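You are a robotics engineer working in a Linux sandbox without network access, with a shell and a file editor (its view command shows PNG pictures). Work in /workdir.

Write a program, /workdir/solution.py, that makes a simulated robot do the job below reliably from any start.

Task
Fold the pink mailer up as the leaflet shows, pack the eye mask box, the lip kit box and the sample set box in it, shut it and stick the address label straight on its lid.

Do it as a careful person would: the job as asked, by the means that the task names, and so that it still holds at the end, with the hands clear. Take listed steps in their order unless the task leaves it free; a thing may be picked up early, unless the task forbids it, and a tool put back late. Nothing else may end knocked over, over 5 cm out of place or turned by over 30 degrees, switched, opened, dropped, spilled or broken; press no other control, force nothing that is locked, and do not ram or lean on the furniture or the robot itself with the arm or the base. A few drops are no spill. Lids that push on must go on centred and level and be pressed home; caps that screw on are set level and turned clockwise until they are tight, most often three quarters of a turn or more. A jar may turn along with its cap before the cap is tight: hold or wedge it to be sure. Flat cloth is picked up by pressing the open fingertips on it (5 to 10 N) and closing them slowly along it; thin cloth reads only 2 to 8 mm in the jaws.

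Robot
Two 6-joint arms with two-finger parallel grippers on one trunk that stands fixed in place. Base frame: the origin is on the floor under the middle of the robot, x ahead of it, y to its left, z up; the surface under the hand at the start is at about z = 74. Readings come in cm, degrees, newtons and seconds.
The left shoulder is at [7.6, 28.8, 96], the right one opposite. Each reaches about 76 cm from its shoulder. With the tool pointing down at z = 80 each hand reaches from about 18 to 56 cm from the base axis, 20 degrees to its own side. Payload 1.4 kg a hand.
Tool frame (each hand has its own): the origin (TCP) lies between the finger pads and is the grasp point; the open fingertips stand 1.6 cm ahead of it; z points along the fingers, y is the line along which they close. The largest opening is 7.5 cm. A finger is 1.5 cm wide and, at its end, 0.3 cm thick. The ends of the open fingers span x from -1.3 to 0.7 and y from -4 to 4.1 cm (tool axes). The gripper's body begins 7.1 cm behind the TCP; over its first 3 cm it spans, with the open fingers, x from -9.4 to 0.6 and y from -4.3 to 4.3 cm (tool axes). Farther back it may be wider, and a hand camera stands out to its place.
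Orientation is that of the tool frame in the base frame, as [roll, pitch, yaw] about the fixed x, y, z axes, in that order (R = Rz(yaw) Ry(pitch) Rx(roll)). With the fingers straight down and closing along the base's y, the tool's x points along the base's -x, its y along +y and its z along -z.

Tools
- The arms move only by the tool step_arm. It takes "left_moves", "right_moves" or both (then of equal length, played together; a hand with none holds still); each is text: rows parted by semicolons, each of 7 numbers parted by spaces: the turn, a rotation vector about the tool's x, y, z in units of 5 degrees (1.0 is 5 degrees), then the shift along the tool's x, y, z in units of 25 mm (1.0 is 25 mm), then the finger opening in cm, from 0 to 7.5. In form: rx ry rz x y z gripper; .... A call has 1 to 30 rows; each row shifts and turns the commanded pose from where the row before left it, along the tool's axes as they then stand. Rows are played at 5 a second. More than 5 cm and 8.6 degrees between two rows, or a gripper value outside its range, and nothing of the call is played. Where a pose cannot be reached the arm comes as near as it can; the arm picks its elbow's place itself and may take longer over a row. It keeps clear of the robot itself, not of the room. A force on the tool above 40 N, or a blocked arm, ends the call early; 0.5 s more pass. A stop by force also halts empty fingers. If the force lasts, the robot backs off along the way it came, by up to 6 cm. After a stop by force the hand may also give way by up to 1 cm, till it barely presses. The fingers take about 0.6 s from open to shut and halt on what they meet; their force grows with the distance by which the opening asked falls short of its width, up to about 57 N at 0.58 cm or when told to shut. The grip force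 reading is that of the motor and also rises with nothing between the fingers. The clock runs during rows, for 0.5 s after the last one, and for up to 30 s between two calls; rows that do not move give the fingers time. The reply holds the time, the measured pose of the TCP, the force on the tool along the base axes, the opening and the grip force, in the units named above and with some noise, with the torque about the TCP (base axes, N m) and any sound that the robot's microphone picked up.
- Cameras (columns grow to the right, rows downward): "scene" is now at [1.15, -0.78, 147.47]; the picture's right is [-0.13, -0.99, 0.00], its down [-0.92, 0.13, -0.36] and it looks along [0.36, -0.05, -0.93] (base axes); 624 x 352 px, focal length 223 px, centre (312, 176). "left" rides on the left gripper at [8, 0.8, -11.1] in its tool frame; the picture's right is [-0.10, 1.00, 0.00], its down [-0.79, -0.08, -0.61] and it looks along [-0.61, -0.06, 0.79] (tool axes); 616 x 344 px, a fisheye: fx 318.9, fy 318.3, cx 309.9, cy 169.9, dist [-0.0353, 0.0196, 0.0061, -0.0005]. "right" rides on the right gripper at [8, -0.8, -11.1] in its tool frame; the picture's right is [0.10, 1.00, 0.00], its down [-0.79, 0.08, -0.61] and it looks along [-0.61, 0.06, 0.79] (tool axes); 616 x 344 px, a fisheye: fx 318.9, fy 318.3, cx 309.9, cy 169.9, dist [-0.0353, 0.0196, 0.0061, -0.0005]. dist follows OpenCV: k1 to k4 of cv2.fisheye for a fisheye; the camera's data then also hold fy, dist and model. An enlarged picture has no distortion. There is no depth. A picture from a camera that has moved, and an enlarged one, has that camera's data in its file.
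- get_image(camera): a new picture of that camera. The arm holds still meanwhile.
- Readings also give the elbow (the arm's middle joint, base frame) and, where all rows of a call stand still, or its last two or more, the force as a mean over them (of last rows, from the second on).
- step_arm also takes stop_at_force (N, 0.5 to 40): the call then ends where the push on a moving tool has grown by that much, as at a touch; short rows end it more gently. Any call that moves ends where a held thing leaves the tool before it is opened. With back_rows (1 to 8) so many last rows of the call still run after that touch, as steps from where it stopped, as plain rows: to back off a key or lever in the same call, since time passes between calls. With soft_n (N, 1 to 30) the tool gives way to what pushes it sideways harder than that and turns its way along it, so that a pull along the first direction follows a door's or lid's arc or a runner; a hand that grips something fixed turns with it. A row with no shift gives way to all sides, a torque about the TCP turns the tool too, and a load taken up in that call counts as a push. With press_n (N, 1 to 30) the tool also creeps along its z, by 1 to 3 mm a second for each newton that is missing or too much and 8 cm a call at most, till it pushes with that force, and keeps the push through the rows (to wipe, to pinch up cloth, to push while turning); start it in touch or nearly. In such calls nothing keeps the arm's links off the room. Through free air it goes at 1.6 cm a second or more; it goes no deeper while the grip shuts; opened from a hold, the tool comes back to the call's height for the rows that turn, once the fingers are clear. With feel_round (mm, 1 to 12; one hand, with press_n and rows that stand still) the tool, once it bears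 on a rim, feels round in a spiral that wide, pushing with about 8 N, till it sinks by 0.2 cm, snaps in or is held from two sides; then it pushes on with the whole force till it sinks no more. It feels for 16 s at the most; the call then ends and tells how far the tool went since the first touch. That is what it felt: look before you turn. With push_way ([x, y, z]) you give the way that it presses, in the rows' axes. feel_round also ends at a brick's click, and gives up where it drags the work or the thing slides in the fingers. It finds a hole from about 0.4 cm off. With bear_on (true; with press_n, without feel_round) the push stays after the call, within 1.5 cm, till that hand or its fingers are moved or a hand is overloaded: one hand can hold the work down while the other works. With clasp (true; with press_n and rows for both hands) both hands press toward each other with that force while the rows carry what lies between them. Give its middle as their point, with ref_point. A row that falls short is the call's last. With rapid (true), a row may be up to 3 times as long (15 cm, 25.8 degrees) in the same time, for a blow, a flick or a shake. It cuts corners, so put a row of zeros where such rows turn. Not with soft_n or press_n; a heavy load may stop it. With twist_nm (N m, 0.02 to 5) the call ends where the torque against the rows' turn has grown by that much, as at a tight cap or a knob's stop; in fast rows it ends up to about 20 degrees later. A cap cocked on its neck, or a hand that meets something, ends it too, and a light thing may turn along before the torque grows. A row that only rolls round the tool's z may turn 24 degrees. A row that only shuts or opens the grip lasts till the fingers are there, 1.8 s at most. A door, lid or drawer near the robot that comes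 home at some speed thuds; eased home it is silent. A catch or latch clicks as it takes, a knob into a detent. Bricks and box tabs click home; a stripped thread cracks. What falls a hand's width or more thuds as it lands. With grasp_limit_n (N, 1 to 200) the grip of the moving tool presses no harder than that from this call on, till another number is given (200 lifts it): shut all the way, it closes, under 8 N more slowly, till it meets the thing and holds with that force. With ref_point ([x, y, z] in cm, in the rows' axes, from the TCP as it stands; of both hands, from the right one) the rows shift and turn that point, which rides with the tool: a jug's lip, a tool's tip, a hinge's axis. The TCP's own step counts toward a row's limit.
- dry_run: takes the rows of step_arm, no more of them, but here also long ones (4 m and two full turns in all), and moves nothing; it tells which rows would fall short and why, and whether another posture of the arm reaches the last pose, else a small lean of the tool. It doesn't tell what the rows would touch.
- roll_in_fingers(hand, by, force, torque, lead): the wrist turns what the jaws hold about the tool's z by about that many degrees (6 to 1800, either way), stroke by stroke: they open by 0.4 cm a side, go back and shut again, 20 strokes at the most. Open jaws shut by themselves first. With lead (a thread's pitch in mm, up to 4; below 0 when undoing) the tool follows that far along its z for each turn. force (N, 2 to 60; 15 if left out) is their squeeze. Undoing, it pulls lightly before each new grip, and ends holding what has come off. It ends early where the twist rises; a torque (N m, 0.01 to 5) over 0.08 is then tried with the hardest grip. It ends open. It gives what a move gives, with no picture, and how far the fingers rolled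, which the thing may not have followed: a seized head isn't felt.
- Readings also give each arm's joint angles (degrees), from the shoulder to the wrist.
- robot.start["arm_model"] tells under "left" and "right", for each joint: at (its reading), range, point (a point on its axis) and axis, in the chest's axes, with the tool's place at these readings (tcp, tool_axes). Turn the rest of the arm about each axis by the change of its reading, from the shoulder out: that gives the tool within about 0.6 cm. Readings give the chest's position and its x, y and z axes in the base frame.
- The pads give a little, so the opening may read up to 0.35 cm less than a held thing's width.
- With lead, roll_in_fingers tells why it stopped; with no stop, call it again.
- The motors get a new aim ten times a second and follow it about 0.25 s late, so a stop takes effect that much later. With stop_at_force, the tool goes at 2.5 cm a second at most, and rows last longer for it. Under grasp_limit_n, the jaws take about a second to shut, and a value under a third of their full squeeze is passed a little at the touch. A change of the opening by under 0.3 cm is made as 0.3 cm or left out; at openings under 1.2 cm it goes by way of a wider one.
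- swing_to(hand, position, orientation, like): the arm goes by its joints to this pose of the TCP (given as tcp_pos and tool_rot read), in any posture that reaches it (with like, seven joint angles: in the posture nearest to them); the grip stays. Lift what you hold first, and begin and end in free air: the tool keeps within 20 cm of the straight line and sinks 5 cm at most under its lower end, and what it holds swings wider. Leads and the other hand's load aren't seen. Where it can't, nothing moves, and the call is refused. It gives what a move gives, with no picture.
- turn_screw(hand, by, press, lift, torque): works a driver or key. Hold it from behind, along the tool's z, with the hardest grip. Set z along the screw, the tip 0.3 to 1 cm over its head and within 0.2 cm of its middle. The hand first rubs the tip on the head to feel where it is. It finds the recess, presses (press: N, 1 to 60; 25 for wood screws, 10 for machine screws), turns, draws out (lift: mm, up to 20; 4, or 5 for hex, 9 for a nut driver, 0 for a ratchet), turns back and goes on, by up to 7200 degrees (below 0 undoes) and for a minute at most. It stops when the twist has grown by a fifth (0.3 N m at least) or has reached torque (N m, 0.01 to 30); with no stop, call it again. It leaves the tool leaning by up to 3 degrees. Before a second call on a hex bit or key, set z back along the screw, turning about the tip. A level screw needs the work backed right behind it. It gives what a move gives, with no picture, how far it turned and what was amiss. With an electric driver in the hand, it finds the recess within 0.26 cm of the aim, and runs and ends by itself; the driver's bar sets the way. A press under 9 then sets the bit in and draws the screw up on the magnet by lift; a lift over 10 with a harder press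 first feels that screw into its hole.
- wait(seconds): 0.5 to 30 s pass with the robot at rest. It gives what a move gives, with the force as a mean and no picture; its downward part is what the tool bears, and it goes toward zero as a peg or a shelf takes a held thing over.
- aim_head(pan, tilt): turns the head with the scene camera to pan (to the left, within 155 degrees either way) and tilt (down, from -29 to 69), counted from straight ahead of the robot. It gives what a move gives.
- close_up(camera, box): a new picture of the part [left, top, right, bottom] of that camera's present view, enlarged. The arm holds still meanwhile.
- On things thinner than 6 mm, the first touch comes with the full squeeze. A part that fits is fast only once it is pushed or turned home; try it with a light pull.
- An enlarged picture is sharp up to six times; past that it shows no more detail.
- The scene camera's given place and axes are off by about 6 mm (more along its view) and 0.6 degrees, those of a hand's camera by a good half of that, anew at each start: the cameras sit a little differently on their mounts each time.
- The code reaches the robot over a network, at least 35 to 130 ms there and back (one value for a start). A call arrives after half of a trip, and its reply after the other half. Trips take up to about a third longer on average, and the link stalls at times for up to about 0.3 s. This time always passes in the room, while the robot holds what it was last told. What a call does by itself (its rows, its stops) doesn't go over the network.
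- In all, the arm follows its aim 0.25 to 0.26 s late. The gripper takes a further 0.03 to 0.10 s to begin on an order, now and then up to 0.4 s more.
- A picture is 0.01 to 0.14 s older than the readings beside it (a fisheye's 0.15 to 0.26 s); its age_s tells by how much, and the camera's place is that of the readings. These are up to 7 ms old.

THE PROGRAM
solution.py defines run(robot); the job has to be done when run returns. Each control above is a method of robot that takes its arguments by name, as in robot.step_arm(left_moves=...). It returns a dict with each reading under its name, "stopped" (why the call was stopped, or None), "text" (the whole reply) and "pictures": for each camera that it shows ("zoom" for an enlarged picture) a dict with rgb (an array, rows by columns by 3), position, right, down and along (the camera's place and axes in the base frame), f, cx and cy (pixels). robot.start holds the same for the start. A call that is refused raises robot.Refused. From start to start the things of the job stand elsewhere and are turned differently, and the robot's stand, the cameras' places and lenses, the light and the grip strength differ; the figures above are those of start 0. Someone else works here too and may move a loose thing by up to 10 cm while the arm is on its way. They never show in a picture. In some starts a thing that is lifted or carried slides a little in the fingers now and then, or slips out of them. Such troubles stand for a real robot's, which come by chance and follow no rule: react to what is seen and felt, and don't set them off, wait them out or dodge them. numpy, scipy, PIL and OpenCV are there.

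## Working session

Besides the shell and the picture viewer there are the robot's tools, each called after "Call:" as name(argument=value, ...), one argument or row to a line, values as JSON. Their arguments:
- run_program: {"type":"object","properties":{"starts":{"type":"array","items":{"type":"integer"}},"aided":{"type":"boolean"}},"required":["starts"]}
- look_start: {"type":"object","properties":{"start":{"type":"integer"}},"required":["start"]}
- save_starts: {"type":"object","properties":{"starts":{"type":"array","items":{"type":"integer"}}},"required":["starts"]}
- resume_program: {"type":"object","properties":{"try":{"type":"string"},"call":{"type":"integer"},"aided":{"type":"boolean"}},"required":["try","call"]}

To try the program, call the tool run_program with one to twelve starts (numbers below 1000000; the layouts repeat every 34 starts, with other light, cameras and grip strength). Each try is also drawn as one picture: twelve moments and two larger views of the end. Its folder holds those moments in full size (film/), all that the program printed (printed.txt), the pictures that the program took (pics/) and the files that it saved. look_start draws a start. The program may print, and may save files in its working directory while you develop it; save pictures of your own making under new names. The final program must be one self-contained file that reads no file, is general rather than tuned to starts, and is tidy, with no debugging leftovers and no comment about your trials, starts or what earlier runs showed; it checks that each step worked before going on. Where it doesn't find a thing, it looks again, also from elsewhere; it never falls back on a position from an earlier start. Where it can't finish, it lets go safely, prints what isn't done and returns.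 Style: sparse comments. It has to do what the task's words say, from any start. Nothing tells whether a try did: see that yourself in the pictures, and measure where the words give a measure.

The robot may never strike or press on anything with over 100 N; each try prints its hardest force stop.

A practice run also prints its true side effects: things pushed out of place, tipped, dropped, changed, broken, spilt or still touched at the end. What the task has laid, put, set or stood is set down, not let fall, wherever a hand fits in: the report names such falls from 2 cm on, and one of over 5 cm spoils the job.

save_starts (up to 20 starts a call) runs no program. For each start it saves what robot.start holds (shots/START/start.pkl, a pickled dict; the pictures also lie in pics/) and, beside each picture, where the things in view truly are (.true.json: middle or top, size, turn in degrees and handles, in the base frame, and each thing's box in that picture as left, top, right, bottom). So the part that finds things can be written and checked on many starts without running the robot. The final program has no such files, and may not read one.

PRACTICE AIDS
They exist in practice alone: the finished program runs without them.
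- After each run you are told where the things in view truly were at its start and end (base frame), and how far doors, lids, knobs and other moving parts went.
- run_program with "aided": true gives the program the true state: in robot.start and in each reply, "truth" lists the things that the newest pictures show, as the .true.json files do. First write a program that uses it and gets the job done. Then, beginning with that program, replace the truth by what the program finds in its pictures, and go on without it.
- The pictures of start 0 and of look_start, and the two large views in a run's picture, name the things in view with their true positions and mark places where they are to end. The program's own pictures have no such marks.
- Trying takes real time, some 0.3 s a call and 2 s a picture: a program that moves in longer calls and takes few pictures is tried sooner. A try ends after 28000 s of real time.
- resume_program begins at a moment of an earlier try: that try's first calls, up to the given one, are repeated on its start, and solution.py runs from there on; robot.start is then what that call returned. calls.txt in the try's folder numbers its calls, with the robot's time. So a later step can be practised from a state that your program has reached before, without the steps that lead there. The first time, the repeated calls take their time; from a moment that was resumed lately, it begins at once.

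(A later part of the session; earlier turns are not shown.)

```bash
cd /workdir && cat src/i_sides.py src/f_job.py src/g_ashove.py src/g_cartons.py
```

```text
def carry_box(job, arm, x, y, yaw, free=None, press=5):
    """Carry the mailer by the pinch that the arm has on it, and press it on the table."""
    m, pose = job.m, arm.pose.opened(0)
    goal = Mailer.lying(x, y, yaw, m.angles)
    there = pose.carried(m, goal)
    job.rig.go(arm, pose.moved(1.5 * Z), there.moved(1.5 * Z), there.pushing(-press * Z), speed=1.5)
    job.m = goal
    job.look(free or dict(front=2, back=4, lid=1))


def flap_pose(m, side, u, z, grip, tilt, lean):
    """The inner fingertip at that place in the middle of a side flap."""
    return at(m(side * u, -0.3, z), side_tool(m, side, tilt, lean), grip, side)


def flap_approach(m, side):
    under = flap_pose(m, side, 20, 1.8, 0, 52, 10)
    return [under.moved(4.0 * side * m.R[:, 0] + height * Z) for height in (8, 1.5)] + [under]


def side_pose(m, side, grip, tilt=0, height=1.5):
    """A pinch of the folded side wall from above."""
    return at(m(side * 8.95, -0.3, height), side_tool(m, side, tilt, 25), grip)


def roll_side(job, side):
    """Roll a side flap over the ears and squeeze it till its tabs click into the floor; False if they do not."""
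    rig, m, arm, end = job.rig, job.m, job.arm(side), "LR"[side > 0]
    holder, hold = arm.other, arm.other.goal
    aside = at(hold.p + hold.R @ TIP, turn(-5 * side * m.R[:, 1]) @ hold.R, 0, push=hold.push)
    above, *under = flap_approach(m, side)

    def poses(*places):
        return [flap_pose(m, side, *place) for place in places]

    rig.move({holder: [aside.moved(4 * Z)], arm: [above.freely()]}, speed=1.5)
    rig.go(arm, *under)
    see(job, "lifted")  #D
    rig.move({holder: [hold], arm: poses((19.2, 4.2, 0, 52, 12))}, speed=1.0, together=True)
    see(job, "under")  #D
    over = poses((17.1, 7.7, 0, 52, 14), (13.7, 10.2, 1, 52, 16), (10.2, 11, 4, 52, 18), (7.8, 10.4, 6.5, 54, 20),
                 (6.5, 8.8, 7, 56, 20), (6.5, 7.2, 6.6, 58, 20), (6.9, 6, 6, 60, 20))
    rig.go(arm, *over[:-1], over[-1].pushing(-5 * Z), speed=1.5)
    peek(job, arm, "pressed")  #D
    clicks = rig.clicks
    for pose in poses((5.6, 5.2, 6, 40, 22), (5, 3.8, 5.6, 20, 24), (5.6, 2.4, 4.4, 5, 25), (6.6, 1.7, 3.2, 0, 25), (7.9, 1.6, 1.6, 0, 25)):
        rig.go(arm, pose, speed=1.0, spin=5)
    peek(job, arm, "low")  #D
    for _ in range(4):
        rig.go(arm, *[side_pose(m, side, 0)] * 3, grasp_limit_n=200)
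        print("   squeezed", arm.opening)  #D
        if not DOUBLE < arm.opening < 2.5:
            break
        rig.move({arm: [side_pose(m, side, 0, -11).pushing(-9 * Z)], holder: [aside]}, spin=3, together=True)
        rig.go(arm, side_pose(m, side, 1.5, -11), side_pose(m, side, 2.2, -11))
        rig.move({arm: [side_pose(m, side, 2.2)], holder: [hold]}, together=True)
        peek(job, arm, "open")  #D
        if rig.clicks > clicks:
            job.m = m.bent(**{"outer" + end: 90, "top" + end: 85, "inner" + end: 95})
            return True
    release(job, arm, opening=5, back=10)
    job.m = m.bent(**{"outer" + end: 45, "top" + end: 45, "inner" + end: 20})
    job.park(arm)
    job.look({"outer" + end: 13, "top" + end: 13, "inner" + end: 8})
    return False


def left_side(job):
    for _ in range(4):
        carry_box(job, job.right, 39, job.left_y, -88, dict(front=13, back=4, lid=1))
        if job.m["front"] > 80:
            fold_ears(job, -1)
            if walls_upright(job) and roll_side(job, -1):
                return
        if not walls_upright(job):
            take_stock(job)
            raise_front_wall(job)
            clamp_walls(job)
    raise Failed("the left wall did not click home")


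def hold_left_wall(job):
    for _ in range(3):
        pinch = side_pose(job.m, -1, 0, height=2.5)
        if job.left.opening > 2.5:
            job.rig.go(job.left, pinch.opened(3).back(8).freely())
        job.rig.go(job.left, pinch.opened(3), *[pinch] * 3, speed=2)
        print("   left wall", job.left.opening)  #D
        if DOUBLE < job.left.opening < 1.4:
            return
        release(job, job.left, opening=4, back=9)
        job.park(job.left)
        job.look(dict(front=2, back=4, lid=1), shift=2, spin=6)
    raise Failed("the left wall was missed")


def right_side(job):
    hold_left_wall(job)
    release(job, job.right, back=9)
    job.park(job.right)
    job.look(dict(front=2, back=4, lid=1))
    for _ in range(4):
        if job.left.opening < DOUBLE:
            release(job, job.left, opening=4, back=9)
            job.look(dict(front=2, back=4, lid=1), shift=2, spin=6)
            hold_left_wall(job)
        carry_box(job, job.left, 39, 3, -92, dict(front=2, back=4, lid=1, earBR=8, earFR=8))
        fold_ears(job, 1)
        if job.left.opening > DOUBLE and roll_side(job, 1):
            release(job, job.left, job.right, back=9)
            job.park(job.left, job.right)
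            job.look(dict(front=1, back=4, lid=2, wingL=4, wingR=6, tuck=2))
            return
    raise Failed("the right wall did not click home")


class Job:
    """The robot and what it knows of the things on the table."""

    def __init__(self, robot):
        self.rig = Rig(robot)
        self.rig.obstacles = self.obstacles
        self.left, self.right = self.rig.left, self.rig.right
        self.m = self.table = self.label = None
        self.wall, self.leaflet, self.cartons = [], [], {}
        self.shift, self.left_y = np.zeros(2), 0.0

    def fixtures(self):
        return self.wall + self.leaflet + (self.label.blocks if self.label else [])

    def things(self):
        return self.fixtures() + [carton.block for carton in self.cartons.values()]

    def obstacles(self):
        return self.things() + (self.m.blocks() if self.m else [])

    def arm(self, side):
        """The arm on that side of the mailer; +1 is its right."""
        return self.right if side > 0 else self.left

    def place(self, x, y, yaw):
        """The mailer at a working place, shifted clear of the things around."""
        return Mailer.lying(*(self.shift + (x, y)), yaw, self.m.angles)

    def park(self, *arms):
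        self.rig.move({arm: [arm.rest] for arm in arms})

    def spread_arms(self):
        self.rig.move({arm: [at(V(4, 58 * arm.side, 98), ori(95 * arm.side)).freely()] for arm in (self.left, self.right)})

    def views(self, centre, half):
        """Ever new views of a place: enlarged, past the spread arms, with the head turned, and from the hands."""
        rig = self.rig
        yield rig.scene_view(centre, half)
        self.spread_arms()
        yield rig.scene_view(centre, half)
        for pan in (25, -25, 0):
            rig.call("aim_head", pan=pan, tilt=62)
            yield rig.scene_view()
        arm = self.left if centre[1] > 0 else self.right
        for offset in ((0, 0), (-8, 12), (-8, -12)):
            spot = V(min(centre[0], 42), centre[1], TABLE + 26) + (*offset, 0)
            pose = at(spot, ori(bearing(spot - arm.points[0]), 20))
            if arm.rate([pose], self.obstacles()) > 2:
                rig.go(arm, pose.freely(), pose)
                yield rig.hand_view(arm)

    def find(self, name, finder, centre, half, enough=0.6):
        for view in self.views(centre, half):
            thing, score = finder(view)
            print("   find", name, round(score, 2))  #D
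            if score > enough:
                return thing
        raise Failed(f"the {name} was not found")

    def look(self, free=None, arm=None, shift=1.0, spin=3.0, lift=0.0, half=32):
        """Fit the mailer and its free creases {name: spread} to new pictures; returns how far it has strayed."""
        known, middle = self.m, self.m.rim().mean(0)
        views = [self.rig.scene_view(middle, half)] + ([self.rig.hand_view(arm)] if arm else [])
        fit = fit_creases(views, known, shift, spin, free or {}, lift)
        if fit.share < 0.45:
            views[0] = self.rig.scene_view(middle, 45)
            other = fit_creases(views, Silhouette(views[0], known).best_place(known), 1.5, 4.0, free or {}, lift)
            fit = other if other.count > 1.25 * fit.count else fit
        self.m = fit.mailer
        seen(self, views, fit, known, free)  #D
        return np.linalg.norm(self.m.centre - known.centre) + abs(wrap(self.m.yaw - known.yaw)) / 6


def map_room(job, view):
    job.table = table = find_table(view)
    job.wall = [Block(table.centre + V(table.half[0] + 5, 0, 30), np.eye(3), V(5, 100, 40))]
    leaflet, share = find_leaflet(view, table)
    if share > 0.5:
        foot = Block(leaflet.centre - 13.3 * Z + 2 * unit(leaflet.R[:, 1] * (1, 1, 0)), rz(bearing(leaflet.R[:, 0])), V(21, 9.7, 0.5))
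        job.leaflet = [leaflet, foot]


def calibration_views(job, arm):
    """Pictures of the flat blank from several postures of the arm."""
    m, views = job.m, []
    spots = sorted((m(u, v) for u, v in ((0, 0), (0, 6), (0, 12), (0, 18), (10, 0), (-10, 0))),
                   key=lambda p: np.linalg.norm(p[:2] - (45, 0)))
    for heading, tilt, roll, height in ((15, 10, 0, 15), (75, 12, 0, 10), (45, 30, 55, 9)):
        R = ori(-arm.side * heading, tilt, -arm.side * roll)
        sight = R @ unit(V(-7.4, 0, 12.7))
        poses = (at(p + sight * height / sight[2], R, 7.5) for p in spots)
        pose = next((pose for pose in poses if arm.rate([pose], job.things(), arm.other.aim) > 0.5), None)
        if pose:
            job.rig.go(arm, pose.freely(), pose)
            views.append(job.rig.hand_view(arm))
    job.park(arm)
    return views


def recast(job, view):
    """Correct the places that were found before the scene camera was calibrated."""
    things = [job.label, *job.cartons.values()]
    pixels = [view.px(thing.centre) for thing in things]
    view.place()
    job.label, *cartons = (thing._replace(centre=view.on_level(px, thing.centre[2])) for thing, px in zip(things, pixels))
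    job.cartons = {carton.name: carton for carton in cartons}
    map_room(job, view)


def survey(job):
    """Find everything on the table and calibrate the arms and the cameras against the flat blank."""
    rig = job.rig
    job.spread_arms()
    rig.call("aim_head", pan=0, tilt=62)
    whole = rig.scene_view()
    map_room(job, whole)
    job.label = job.find("address label", find_label, V(38, 42, TABLE + Label.HEIGHT), 34)
    for name in Carton.KINDS:
        locate_carton(job, name)
    job.m = job.find("mailer", find_blank, V(40, 5, TABLE), 60)
    for _ in range(3):
        job.look(shift=1.5, spin=4.0, half=42)
        views = [rig.scene_view(), rig.scene_view(job.m(0, 7), 42)]
        priors = {None: (np.zeros(6), np.diag(rig.HEAD_SPREAD ** -2.0))}
        for arm in (job.right, job.left):
            own = calibration_views(job, arm)
            priors[arm] = calibrate_camera(arm, own)
            views += own
        # All pictures must show the blank at one place.
        if job.look(half=42) < 0.6:
            fit = fit_mailer(views, job.m, priors=priors)
            print("   calibrated", round(fit.share, 2), len(views), job.left.error[:6], job.right.error[:6])  #D
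            if fit.share > 0.4:
                job.m = fit.mailer
                recast(job, whole)
                return
        rig.head_error, job.left.error, job.right.error = np.zeros(6), *np.zeros((2, len(Arm.SPREAD)))
        job.spread_arms()
    raise Failed("the cameras do not agree on the mailer's place")


def apart(thing, other, spread=14.0):
    """How far apart two places of a thing are, counting its turn at the distance spread from its centre."""
    swing = np.radians(np.linalg.norm(rotvec(thing.R @ other.R.T)))
    return np.hypot(np.linalg.norm(thing.centre - other.centre), spread * swing)


def on_table(job, point, margin):
    return (np.abs(point - job.table.centre) < job.table.half - margin)[:2].all()


def finger_way(arm, points, blocks):
    """Poses of the closed fingertips along the points, or None where the arm cannot go there."""
    for tilt in (16, 26, 4):
        way = [at(p, ori(bearing(p - arm.points[0]), tilt), 0) for p in points]
        if arm.rate([way[0].moved(3 * Z), *way, way[-1].moved(3 * Z)], blocks, floor=1.0) > 1.0:
            return way
    return None


def shove(job, thing, goal, contacts, rim, spread, blocks):
    """One push with a fingertip that brings a thing nearer to the goal; returns the place it should then have.

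    contacts are points on its sides with their outward normals; spread is the mean lever of its friction.
    """
    start, options = Block(thing.centre, thing.R, None), []
    margin = min(1.5, distance(blocks, rim).min() - 0.2)
    for point, normal in contacts:
        spin = np.cross(normal, point - start.centre) / spread ** 2
        step = 2 / np.linalg.norm(np.cross(spin, point - start.centre) - normal)
        place, Q, tips = start, np.eye(3), [point + 2.2 * normal, point + 0.4 * normal]
        while len(tips) < 14 and distance(blocks, np.array(tips)).min() > 1.5:
            place = Block(place.centre - step * Q @ normal, turn(np.degrees(step * spin)) @ place.R, None)
            Q = place.R @ start.R.T
            tips = tips + [place.centre + Q @ (tips[1] - start.centre)]
            if distance(blocks, place.centre + (rim - start.centre) @ Q.T).min() < margin:
                break
            if on_table(job, place.centre, 8) and all(on_table(job, p, 1.5) for p in tips):
                options.append((apart(place, goal, spread), tips, place))
    for cost, tips, place in sorted(options, key=lambda option: option[0]):
        if cost > apart(start, goal, spread) - 0.4:
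            break
        for arm in sorted((job.left, job.right), key=lambda arm: -arm.side * tips[-1][1]):
            way = finger_way(arm, tips[::-1], blocks)
            if way:
                way, press = way[::-1], -4 * Z * (tips[0][2] < TABLE + 0.5)
                print("   shove", arm.name, tips[0], tips[-1], place.centre, round(bearing(place.R[:, 0])))  #D
                job.rig.go(arm, way[0].moved(4 * Z).freely(), way[0].moved(Z))
                job.rig.go(arm, *[pose.pushing(press) for pose in way], speed=1.2)
                job.rig.go(arm, way[-1].moved(0.5 * (way[-2].p - way[-1].p) + Z), way[-2].moved(5 * Z), arm.rest)
                return place
    return None


def locate_carton(job, name):
    job.cartons[name] = job.find(name, lambda view: find_carton(view, name, job.table), V(44, -27, TABLE), 48, 0.7)


def carton_way(job, carton, goal, vias=(), cant=np.eye(3)):
    """Poses from over a carton, by its grasp and the via points, to its goal; None where the arm cannot do it."""
    arm, opening = job.right, min(carton.size[1] + 2.2, 7.5)
    blocks = job.wall + job.m.blocks("lid", "tuck", "wingR", "outerR", "front")
    start, end = (c.points((0, 0, -1)) + 0.35 * Z for c in (carton, goal))
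    stops = [start + 2.8 * Z, *(vias or [end + 2.8 * Z])]
    best = (0.0, None)
    for along, lean in [(along, lean) for along in (0, -2, 2) for lean in (15, 25, 5, 35, -8, 42, -20)]:
        def grasp(point, heading, grip=0, cant=np.eye(3)):
            return at(point + along * rz(heading)[:, 0], cant @ ori(heading, lean), grip)

        for heading in carton.yaw + V(0, 180):
            first = grasp(start, heading, opening)
            begin = [first.back(4.5).moved(1.5 * Z), first]
            if arm.rate(begin) < 0:
                continue
            for change in wrap(goal.yaw - heading, 180) + V(0, 180, -180):
                way = begin + [grasp(stops[0] + t * (stops[1] - stops[0]), heading + t * change) for t in np.linspace(0, 1, 6)]
                way += [grasp(point, heading + change, 0, cant) for point in (*stops[2:], end)]
                room = min(arm.rate(way, blocks), 2.0) - abs(change) / 600 - abs(along) / 5
                best = max(best, (room + 0.7 if room > -0.5 and arm.rate(way) > 0.3 else 0, way), key=lambda option: option[0])
        if best[0] > 2.2:
            break
    return best[1]


def rake_carton(job, carton):
    """Drag a carton that cannot be grasped towards the middle of the arm's reach, with the fingertips behind or on it."""
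    arm, out = job.right, unit((carton.centre - V(42, -32, 0)) * (1, 1, 0))
    behind = carton.points((0, 0, -1)) + (((carton.rim() - carton.centre) @ out).max() + 2.3) * out + 0.4 * Z
    for short, tilt in [(short, tilt) for short in range(9) for tilt in (42, 16, -12)]:
        pose = at(behind - short * out, ori(bearing(behind - arm.points[0]), tilt), 3.5)
        way = [pose.moved(3.5 * Z), pose, pose.moved(-9 * out), pose.moved(-8 * out + 6 * Z)]
        if arm.rate(way, job.wall) > 0.5:
            job.rig.go(arm, way[0].freely(), *way[1:], speed=1.5)
            return


def move_carton(job, name, goal, *route):
    """Set a carton down at its goal; False if it has to be looked for again."""
    rig, arm, carton = job.rig, job.right, job.cartons[name]
    for _ in range(3):
        way = carton_way(job, carton, goal, *route)
        if not way:
            print("   RAKE", carton)  #D
            rake_carton(job, carton)
            return False
        rig.go(arm, way[0].freely(), way[0], way[0])
        found, share = refit_carton(rig.hand_view(arm), carton)
        print("   carton", carton.centre, round(carton.yaw), found.centre, round(found.yaw), round(share, 2))  #D
        if share < 0.5:
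            return False
        moved = np.linalg.norm(found.centre - carton.centre) > 2 or abs(wrap(found.yaw - carton.yaw, 180)) > 12
        job.cartons[name] = carton = found
        if not moved:
            break
    way = carton_way(job, carton, goal, *route)
    if moved or not way:
        return False

    def held():
        print("   held", arm.opening, carton.size[1], rig.reply["right_gripper_force"])  #D
        return abs(arm.opening - carton.size[1] + 0.1) < 0.6

    rig.go(arm, way[1].moved(2.8 * Z), way[1], speed=1.5)
    rig.go(arm, *[way[1].opened(0)] * 6, grasp_limit_n=12)
    for part in (way[2:-1], [way[-1].moved(0.5 * Z)]):
        if not held():
            rig.grip(arm, min(arm.opening + 1.2, 7.5))
            return False
        rig.go(arm, *part, speed=2)
    rest, free = way[-1].moved(-0.15 * Z), carton.size[1] + 1.2
    rig.go(arm, rest, speed=0.4)
    arrived = held()
    rig.go(arm, *[rest.opened(free)] * 3, way[-2].opened(free).back(0 if route else 3), grasp_limit_n=200)
    job.cartons[name] = goal
    return arrived


def parking_place(job, carton, limit):
    """A free spot on the table to the right of the limit, or None."""
    low = job.table.centre - job.table.half
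    others = [other.block for other in job.cartons.values() if other.name != carton.name] + job.m.blocks()
    for y in np.arange(limit - carton.size[1] / 2 - 1, low[1] + 3.5, -1.5):
        for x in np.arange(max(low[0] + 6, 30), 57):
            spot = Carton(carton.name, V(x, y, TABLE + carton.size[2] / 2), 0.0)
            if distance(others, spot.rim()).min() > 2.5 and np.hypot(x - 6, y + 30) < 52:
                return spot
    return None


def clear_cartons(job):
    """Put the cartons that lie where the blank will be folded aside."""
    limit = min(job.left_y - 25, job.shift[1] - (29 if abs(wrap(job.m.yaw + 100)) < 50 else 33))
    for name in sorted(job.cartons, key=lambda name: job.cartons[name].centre[1]):
        for _ in range(4):
            carton = job.cartons[name]
            spot = carton.rim()[:, 1].max() > limit + 0.5 and parking_place(job, carton, limit)
            if not spot or move_carton(job, name, spot):
                break
            job.park(job.right)
            locate_carton(job, name)


def in_mailer(job, carton):
    """Whether a carton that was found as if it stood on the table is in the mailer, where it shows farther back."""
    u, v, _ = job.m.local(carton.centre)
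    return abs(u) < 9 and -6 < v < 8


def pack(job):
    """Stack the cartons in the middle of the mailer, the largest first."""
    rig, level = job.rig, TABLE + CARD
    for name, (size, *_) in Carton.KINDS.items():
        for _ in range(6):
            job.park(job.right)
            job.look(dict(lid=2, wingL=4, wingR=6, tuck=2))
            locate_carton(job, name)
            m = job.m
            if in_mailer(job, job.cartons[name]):
                break
            goal = Carton(name, V(*m(0, 0.3)[:2], level + size[2] / 2 + 0.3), m.yaw)
            if move_carton(job, name, goal, [m(23, -2, 3.5), m(18, -1, 9), m(0, -0.2, 9)], turn(6 * m.R[:, 0])):
                rig.go(job.right, job.right.goal.moved(2 * Z - 5 * m.R[:, 1]))
                break
        else:
            raise Failed(f"the {name} could not be packed")
        del job.cartons[name]
        level += size[2]
    job.park(job.right)
    job.look(dict(lid=2, wingL=4, wingR=6, tuck=2))
    view = rig.scene_view(V(44, -20, TABLE), 48)
    for name in Carton.KINDS:
        carton, share = find_carton(view, name, job.table)
        print("   left over", name, round(share, 2), job.m.local(carton.centre))  #D
        if share > 0.8 and not in_mailer(job, carton):
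            raise Failed(f"the {name} is not in the mailer")
```

```bash
cd /workdir && cat src/k_label.py src/e_hlabel.py src/e_iroom.py src/y_run.py; cat dev/sub.py dev/mk.sh dev/ex.sh
```

```text
def label_pose(label, lean, sense):
    """A pinch of the label's near end; the sense tells which finger is uppermost."""
    c, s = cs(lean)
    return at(label(0, Label.PINCH), tool(label.R @ V(s, c, 0), sense * label.R[:, 2]), 0)


def peel_way(label, slope, lean, sense):
    """Poses that bring one finger under the label's end, turn that up to the slope, pinch it and peel it off."""
    held = label.raised(slope, -2.2)
    pinch, wide = label_pose(held, lean, sense), np.interp(slope, (40, 70), (4, 6.5))

    def under(share, grip, gap=0.0):
        edge = label.raised(share * slope, -2.2)(0, -4.75)
        return at(edge + held.R @ V(0, 1.25, -gap), pinch.R, grip, -sense)

    near = under(0, wide, 0.9)
    return [near.back(5).moved(3 * Z), near.back(2.5), near, under(0, wide), under(0.5, wide), under(0.9, 2), pinch,
            *[pinch.moved(label.R @ V(0, 0.15 * up, up)) for up in (2, 5, 9)]]


def label_place(m):
    return Label(m(2.0, 0.1, 6.55), m.R)


def lay_way(goal, pinch, held):
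    """Poses that lay the held label on its place, far end first."""
    def hand(chord, slope):
        R, pinched = goal.R @ rx(-slope), goal.raised(chord, 4.75)(0, Label.PINCH + 0.004 * abs(slope - chord))
        return pinch.carried(held, Label(pinched - Label.PINCH * R[:, 1], R))

    hover = hand(38, 38).moved(2 * Z)
    return [hover.moved(4 * Z), hover, hand(42, 38), hand(32, 38), hand(22, 38), hand(13, 36), hand(7, 35)]


def clasp_pose(m, side, off=0.0):
    return at(m(side * (9.5 + off), 0, 3.2), side_tool(m, side, 28, 28), 0, push=-3 * side * (off == 0) * m.R[:, 0])


def plan_label(job, spare):
    """The pinch (slope, lean, sense) and the place of the mailer that leave the left hand most room, or None."""
    arm, label, fixtures = job.left, job.label, job.fixtures()
    places = [Mailer.lying(x, y, yaw, job.m.angles) for yaw in (-70, -85, -100, -115, -130) for x, y in ((42, -2), (47, 0))]
    places = [job.m] + [m for m in places if arm.rate([clasp_pose(m, -1, 3).moved(7 * Z), clasp_pose(m, -1)], fixtures) > 2]

    def room(way, blocks, floor=0.2):
        least = arm.rate(way, blocks, floor=floor)
        return min(least, 2.0) if least > floor else -np.inf

    def peeling(slope, lean, sense):
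        return room(peel_way(label, slope, lean, sense), job.obstacles(), spare) - abs(slope - 40) / 25

    def laying(m, lean, sense):
        way = lay_way(label_place(m), label_pose(label, lean, sense), label)
        way = [way[0], way[-1], way[-1].moved(-2.5 * m.R[:, 1])]
        return room(way, fixtures + m.blocks("lid")) - (m is not job.m) * (0.4 + apart(m, job.m) / 30)

    best = (-np.inf,)
    for lean, sense in [(sense * lean, sense) for lean in (0, 12, -12, 24, -24, 36, 48, 60, 70) for sense in (1, -1)]:
        score, slope = max((peeling(slope, lean, sense), slope) for slope in (15, 28, 40, 50, 60, 68))
        score -= (lean / 60) ** 2
        if score + 2 > best[0]:
            more, k = max((laying(m, lean, sense), k) for k, m in enumerate(places))
            best = max(best, (score + more, (slope, lean, sense), k))
    if best[0] == -np.inf:
        return None
    print("   plan", round(best[0], 1), best[1], places[best[2]].t[:2], round(places[best[2]].yaw))  #D
    return best[1], places[best[2]]


def shift_box(job, goal):
    """Slide the shut mailer to the goal between the fingertips of both hands."""
    def both(way, **options):
        job.rig.move({job.arm(side): way(side) for side in (-1, 1)}, **options)

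    m = job.m
    both(lambda k: [clasp_pose(m, k, 3).moved(7 * Z).freely(), clasp_pose(m, k, 2), clasp_pose(m, k)], speed=2)
    both(lambda k: [clasp_pose(place, k) for place in drag_places(m, goal)], speed=1.5, together=True)
    job.m = goal
    both(lambda k: [clasp_pose(goal, k, 2), clasp_pose(goal, k, 3).moved(7 * Z), job.arm(k).rest])
    job.look(shift=2, spin=6, half=24)


def slide_feeder(job, shift):
    """Slide the feeder sideways with both fingertips, pushing no harder than it takes."""
    rig, arm, feeder = job.rig, job.left, job.label.blocks[0]
    across, along, _ = shift @ feeder.R
    side, slant = -np.sign(across), np.clip(along / abs(across), -0.2, 0.2)
    shift = abs(across) * feeder.R @ V(-side, slant, 0)

    def way(tilt, lean, sense):
        c, s = cs(tilt)
        touch = at(feeder.centre + feeder.R @ V(6.3 * side, -6.3 * slant, 0),
                   feeder.R @ rx(-lean) @ tool(V(-side * s, 0, -c), sense * Y), 7)
        near = touch.moved(1.8 * side * feeder.R[:, 0])
        return [near.back(7), near, *[touch.moved(t * shift) for t in np.linspace(0, 1, 13)]]

    def room(poses):
        return min(arm.rate(poses, job.leaflet + job.m.blocks()), 1.5)

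    best = max((way(tilt, lean, sense) for tilt in (30, 20) for lean in (0, 10, 20, 30) for sense in (1, -1)), key=room)
    print("   slide", shift, room(best))  #D
    if room(best) < 0 or not on_table(job, feeder.centre + shift, 7):
        return
    rig.go(arm, best[0].freely(), best[1], speed=1.5)
    force = 2.0
    for pose in best[2:]:
        while force < 20:
            rig.go(arm, pose.pushing(force * unit(shift)), speed=0.5)
            print("   nudge", force, arm.tip() - pose.p - pose.R @ TIP, arm.force)  #D
            if (pose.p + pose.R @ TIP - arm.tip()) @ unit(shift) < 0.7:
                break
            force += 1
    rig.go(arm, arm.pose.opened(7), arm.pose.opened(7).back(8), arm.rest)


def take_label(job, grasp, place):
    """Peel the label off its feeder: the left hand's pinch and where the label lies in it, or None if it has moved."""
    rig, arm = job.rig, job.left
    if place is not job.m:
        shift_box(job, place)
    label = job.label
    for k in range(2):
        pose = peel_way(label, *grasp)[k]
        rig.go(arm, *[pose.freely()][k:], pose, pose)
        view = rig.hand_view(arm)
        label, share = fit_label(view, label, 0.5)
        lseen(job, view, label, share)  #D
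        if share < 0.4 or apart(label, job.label, 8) > 3:
            rig.go(arm, pose.back(3).moved(4 * Z), arm.rest)
            return None
    way = peel_way(label, *grasp)
    rig.go(arm, *way[1:6], speed=0.8)
    peek(job, arm, "under")  #D
    rig.go(arm, *[way[6]] * 5, grasp_limit_n=20)
    carried = arm.pose.opened(0), label.raised(grasp[0], -2.2)
    rig.go(arm, *way[7:], speed=1)
    peek(job, arm, "peeled")  #D
    return carried


def label_in_hand(job, pinch, held):
    """Correct the label's place in the left hand by a look from the right one. Its free end droops a little."""
    rig, m, now = job.rig, job.m, job.left.pose.opened(0)
    Q = now.R @ pinch.R.T
    expected = Label(now.p + Q @ (held.centre - pinch.p), Q @ held.R).raised(4, Label.PINCH)
    for reach, angles in [(reach, angles) for reach in (24, 28) for angles in ((75, 15, -60), (75, 15, -30), (100, 30, -30))]:
        pose = looking_at(expected.centre, ori(*angles), reach)
        if job.right.rate([pose], job.obstacles(), job.left.aim) < 1:
            continue
        rig.go(job.right, pose.freely(), pose, pose)
        view = rig.hand_view(job.right)
        box = fit_mailer([view], m, 0.5, 1.5).mailer
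        label, share = fit_label(view, expected.carried(m, box), 0.2, 3)
        lseen(job, view, label, share, expected.carried(m, box)); print("   box", (box.t - m.t) @ m.R, box.yaw - m.yaw)  #D
        if share > 0.45:
            return now, label.carried(box, m).raised(-4, Label.PINCH)
    return pinch, held


def lay_label(job, carried):
    """Lay the label on the lid, slide the left hand off it while the right one holds it, and press it on all along."""
    rig, left, right = job.rig, job.left, job.right
    job.look(half=24)
    goal = label_place(job.m)
    above = lay_way(goal, *carried)[0]
    rig.go(left, above.freely(), above, speed=2)
    if find_label(rig.scene_view(job.label.centre, 30))[1] > 0.72:
        job.park(left)
        return
    for _ in range(2):
        rig.go(left, *[lay_way(goal, *carried)[1]] * 2, speed=1.5)
        carried = label_in_hand(job, *carried)
    rig.go(left, *lay_way(goal, *carried)[1:], speed=0.7)

    def dab(y):
        pose = at(goal(0.8, y), ori(job.m.yaw + 178, 32), 0)
        return [pose.moved(1.2 * Z), *[pose.pushing(-7 * Z)] * 2, pose.moved(1.2 * Z)]

    over, press = dab(1)[:2]
    rig.go(right, over.moved(5 * Z + 3 * goal.R[:, 0]).freely(), over, press, speed=1.5)
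    see(job, "laid", (0, 0, 7), 16)  #D
    rig.grip(left, 1.2)
    rig.go(left, left.goal.moved(-2.5 * goal.R[:, 1]), speed=0.6)
    rig.go(left, left.goal.moved(goal.R @ V(-1, -1.5, 1.5)), left.goal.moved(goal.R @ V(-8, -3, 6)), left.rest)
    rig.go(right, over, *[pose for y in (2.1, 3.2, 4.2, 0, -1.1, -2.2, -3.2, -4.2) for pose in dab(y)], over.moved(6 * Z), right.rest)


def label_is_on(job):
    job.look(dict(lid=4), half=24)
    view = job.rig.scene_view(label_place(job.m).centre, 16)
    label, share = fit_label(view, label_place(job.m))
    lseen(job, view, label, share, label_place(job.m))  #D
    if share > 0.5 and abs(wrap(bearing(label.R[:, 0]) - job.m.yaw)) > 8:
        raise Failed("the label lies askew")
    return share > 0.5


def stick_label(job):
    """Where the label points too closely at the trunk, its feeder is slid aside for the peeling and put back."""
    home = None
    for attempt in range(5):
        job.label = job.find("address label", find_label, job.label.centre, 30, 0.72)
        job.park(job.left, job.right)
        plan = plan_label(job, 0.2 if home is not None else 2.0 if attempt else 1.4)
        if not plan and home is None:
            home = job.label.blocks[0].centre
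            slide_feeder(job, V(1, 9, 0))
        carried = plan and take_label(job, *plan)
        if carried:
            lay_label(job, carried)
            if label_is_on(job):
                if home is not None and np.linalg.norm(home - job.label.blocks[0].centre) > 3:
                    slide_feeder(job, home - job.label.blocks[0].centre)
                return
    raise Failed("the label could not be taken")


class Label(namedtuple("Label", "centre R")):
    """The address label; its own y runs from the end that overhangs the feeder to the other."""
    HALF = V(3.5, 4.75)
    HEIGHT, PINCH = 7.5, -3.55

    def __call__(self, x, y, z=0.0):
        return self.centre + self.R @ V(x, y, z)

    def raised(self, angle, y):
        """With its near end turned up about the line across it at y."""
        R = self.R @ rx(-angle)
        return Label(self(0, y) - R @ V(0, y, 0), R)

    def carried(self, before, after):
        return Label(*Pose(*self).carried(before, after)[:2])

    @property
    def blocks(self):
        """The feeder and the label on it."""
        return [Block(self(0, 3.55, -self.HEIGHT / 2), self.R, V(6, 5.9, self.HEIGHT / 2)),
                Block(self.centre, self.R, V(*self.HALF, 0.1))]


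def find_label(view):
    """Coarse pose of the white label on its dark feeder, and how well (up to 1) it matches."""
    plan = Plan(view, TABLE + Label.HEIGHT, (2, 72), (12, 78), 0.4)
    light = table_colour(view)[2]
    bright = cv2.morphologyEx(plan.light, cv2.MORPH_CLOSE, np.ones((3, 3), np.uint8))
    seen = plan.seen & ~view.hidden(plan.points)
    white = np.clip((bright - cv2.medianBlur(np.uint8(40 * bright), 51) / 40) / 0.15, 0.5, 1) * (seen & (bright > light - 0.3))
    white, dark = np.float32(white), np.float32(seen & (plan.light < light - 0.5))
    grid = np.stack(np.meshgrid(*[np.arange(-11.2, 11.3, 0.4)] * 2), -1)
    best = (-np.inf,)
    for yaw in range(-180, 180, 5):
        own = grid @ rz(yaw)[:2, :2]
        beyond = (np.abs(own) - Label.HALF).max(-1)
        parts = ((white, beyond < -0.3), (dark, (beyond > 0.4) & (np.abs(own - (0, 3.55)).max(-1) < 5.6)),
                 (seen - dark, (np.abs(own[..., 0]) > 6.6) & (np.abs(own[..., 0]) < 8) & (np.abs(own[..., 1] - 3.5) < 5)))
        shares = [cv2.matchTemplate(image, (shape / shape.sum()).astype(np.float32), cv2.TM_CCORR) for image, shape in parts]
        _, score, _, cell = cv2.minMaxLoc(shares[0] * shares[1] * np.minimum(0.6 + shares[2], 1))
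        best = max(best, (score, *(plan.xy(cell) + 11.2), yaw))
    return Label(V(*best[1:3], TABLE + Label.HEIGHT), rz(best[3])), best[0]


def fit_label(view, start, rise=0.05, droop=0.1, reaches=(1.5, 1.0, 0.6, 0.3)):
    """Fit the label to its white outline: the label and the share of the outline found."""
    t = np.linspace(-0.9, 0.9, 16)
    own = np.vstack([np.c_[t, 0 * t + k, 0 * t, 0 * t + k] for k in (-1, 1)]
                    + [np.c_[0 * t + k, t, 0 * t + k, 0 * t] for k in (-1, 1)])
    rim, outward = np.c_[own[:, :2] * Label.HALF, 0 * own[:, 0]], np.c_[own[:, 2:], 0 * own[:, 0]]
    white = np.log(view.rgb.min(-1))
    label, x, info = start, np.zeros(5), np.diag(V(2, 2, rise, 8, droop) ** -2.0)
    for reach in reaches:
        steps = np.arange(-reach - 0.3, reach + 0.31, 0.05)
        points = label.centre + (rim[:, None] + steps[:, None] * outward[:, None]) @ label.R.T
        line = view.sample(white, view.px(points))
        inside, outside, slope = line[:, :-12], line[:, 12:], line[:, 4:-8] - line[:, 8:-4]
        edge = (inside > np.percentile(line[:, :4], 70) - 0.3) & (inside - outside > 0.12)
        score = np.where(edge, slope, 0) * np.exp(-0.5 * (steps[6:-6] / reach) ** 2)
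        found = (score.max(1) > 0.04) & view.sees(points[:, -1])
        if found.sum() < 8:
            return start, 0.0
        offset = steps[6:-6][score.argmax(1)][found]
        sight = rim + (label.centre - view.eye) @ label.R
        parallax = -(outward * sight).sum(1) / sight[:, 2]
        J = np.c_[outward[:, :2], parallax, np.radians(np.cross(rim, outward)[:, 2]),
                  np.radians(Label.PINCH - rim[:, 1]) * parallax][found]
        step = np.zeros(5)
        for _ in range(6):
            weight = 100 / (1 + ((offset - J @ step) / (0.4 * reach)) ** 2) ** 2
            step = np.linalg.solve(J.T @ (J * weight[:, None]) + info, J.T @ (weight * offset) - info @ x)
        x += step
        label = Label(start(*x[:3]), start.R @ rz(x[3])).raised(x[4], Label.PINCH)
    label_droop[0] = x  #D
    return label, (np.abs(offset - J @ step) < 0.2).mean() * found.mean()


def find_table(view):
    """The table top as a block, from the edges that run along and across it."""
    depth, width = 55.0, 119.0
    plan = Plan(view, TABLE, (22, 95), (-72, 88), 0.5)
    colour = np.stack([plan.light, 2 * plan.red, 2 * plan.blue], -1)

    def edges(strip, axis):
        change = np.median(np.roll(strip, 1, axis) - np.roll(strip, -1, axis), 1 - axis)
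        return np.minimum(np.linalg.norm(change, axis=-1), 0.15)[1:-1]

    xs, ys = plan.points[0, 1:-1, 0], plan.points[1:-1, 0, 1]
    across, right, left = edges(colour[70:170], 1), edges(colour[:, 16:86], 0), edges(colour[:, 6:46], 0)
    back = max(np.arange(60, 92, 0.5), key=lambda x: np.interp(x, xs, across) + 0.3 * np.interp(x - depth, xs, across, 0))
    side = max(np.arange(-70, -33, 0.5), key=lambda y: np.interp(y, ys, right) + np.interp(y + width, ys, left))
    return Block(V(back - depth / 2, side + width / 2, TABLE - 1), np.eye(3), V(depth / 2, width / 2, 1))


def find_leaflet(view, table):
    """The leaning leaflet as a block, and the share of its outline that shows brighter inside."""
    half = V(21, 14.85, 0.3)
    t = np.linspace(-0.9, 0.9, 12)
    own = np.vstack([np.c_[t, 0 * t + k, 0 * t, 0 * t + k] for k in (-1, 1)]
                    + [np.c_[0 * t + k, t, 0 * t + k, 0 * t] for k in (-1, 1)])
    corner = table.centre + table.half
    centres = corner + np.mgrid[-26:-3:0.7, -38:-12:0.7, 13.3:14].reshape(3, -1).T
    best = (-np.inf, None)
    for yaw in range(-110, -69, 2):
        R = rz(yaw) @ rx(60)
        inner, outer = (view.sample(view.light, view.px(centres[:, None] + (own[:, :2] * half[:2] + k * own[:, 2:]) @ R.T[:2]))
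                        for k in (-0.55, 0.55))
        score = np.clip((inner - outer) / 0.15, -0.3, 1).mean(1)
        best = max(best, (score.max(), Block(centres[score.argmax()], R, half)), key=lambda option: option[0])
    return best[::-1]


STEPS = [survey, choose_places, clear_cartons, fetch_blank, crease_back_wall, raise_front_wall, clamp_walls, left_side, right_side, pack, fold_wings, tuck_in, stick_label]
def sub(f,a,b,n=1):
    f='/workdir/src/'+[x for x in __import__('os').listdir('/workdir/src') if x.startswith(f)][0]
    s=open(f).read(); assert s.count(a)>=1,(f,a); open(f,'w').write(s.replace(a,b) if n==0 else s.replace(a,b,n))
def fn(f,name,text,kind="def "):
    """replace a top-level def"""
    import re,os
    f='/workdir/src/'+[x for x in os.listdir('/workdir/src') if x.startswith(f)][0]
    s=open(f).read(); a=re.search(r'^'+kind+name+r'\b',s,re.M).start(); m=re.search(r'\n\n\n',s[a:]); b=a+m.end() if m else len(s)
    open(f,'w').write(s[:a]+(text.strip('\n')+'\n\n\n' if text.strip() else '')+s[b:])
def meth(f,name,text):
    """replace a method"""
    import re,os
    f='/workdir/src/'+[x for x in os.listdir('/workdir/src') if x.startswith(f)][0]
    s=open(f).read(); a=re.search(r'^    def '+name+r'\(',s,re.M).start(); m=re.search(r'\n\n(?=    def |    @|\n)',s[a:]); b=a+m.start()
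    open(f,'w').write(s[:a]+text.strip('\n')+s[b:])
#!/bin/bash
# usage: mk.sh [last step]            whole run up to that step
#        mk.sh last first RUNDIR      resume: starts at step 'first' from the checkpoint before it
cd /workdir; cat src/[a-y]_*.py dev/dbg.py > solution.py
python - "$@" <<'P'
import sys,re
a=sys.argv[1:]; src=open('solution.py').read(); exec(src)
names=[s.__name__ for s in STEPS]; last=a[0] if a and a[0]!='-' else None
if len(a)>1:
    path=f"/workdir/runs/{a[2]}/{names[names.index(a[1])-1]}.pkl"; n=load(path,None)[1]; print("resume",a[2],"call",n)
    body=f"drive(robot,{a[1]!r},{last!r},{path!r})"
else: body=f"drive(robot,None,{last!r})"
open('solution.py','a').write(f"def run(robot):\n    {body}\n")
P
#!/bin/bash
# usage: ex.sh RUNDIR checkpoint  (body of experiment in dev/e.py: def exp(job))
cd /workdir; cat src/[a-y]_*.py dev/dbg.py dev/e.py > solution.py
cat >> solution.py <<P

def run(robot):
    LOGF[0]=open("log.txt","w"); job=restore(robot,"/workdir/runs/$1/$2.pkl")
    try: exp(job)
    except Exception: print("FAILED",traceback.format_exc()[-600:])
    save(job,"end")
P
python -c "
exec(open('dev/env.py').read()); print('resume $1 call',load('runs/$1/$2.pkl',None)[1])"
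```

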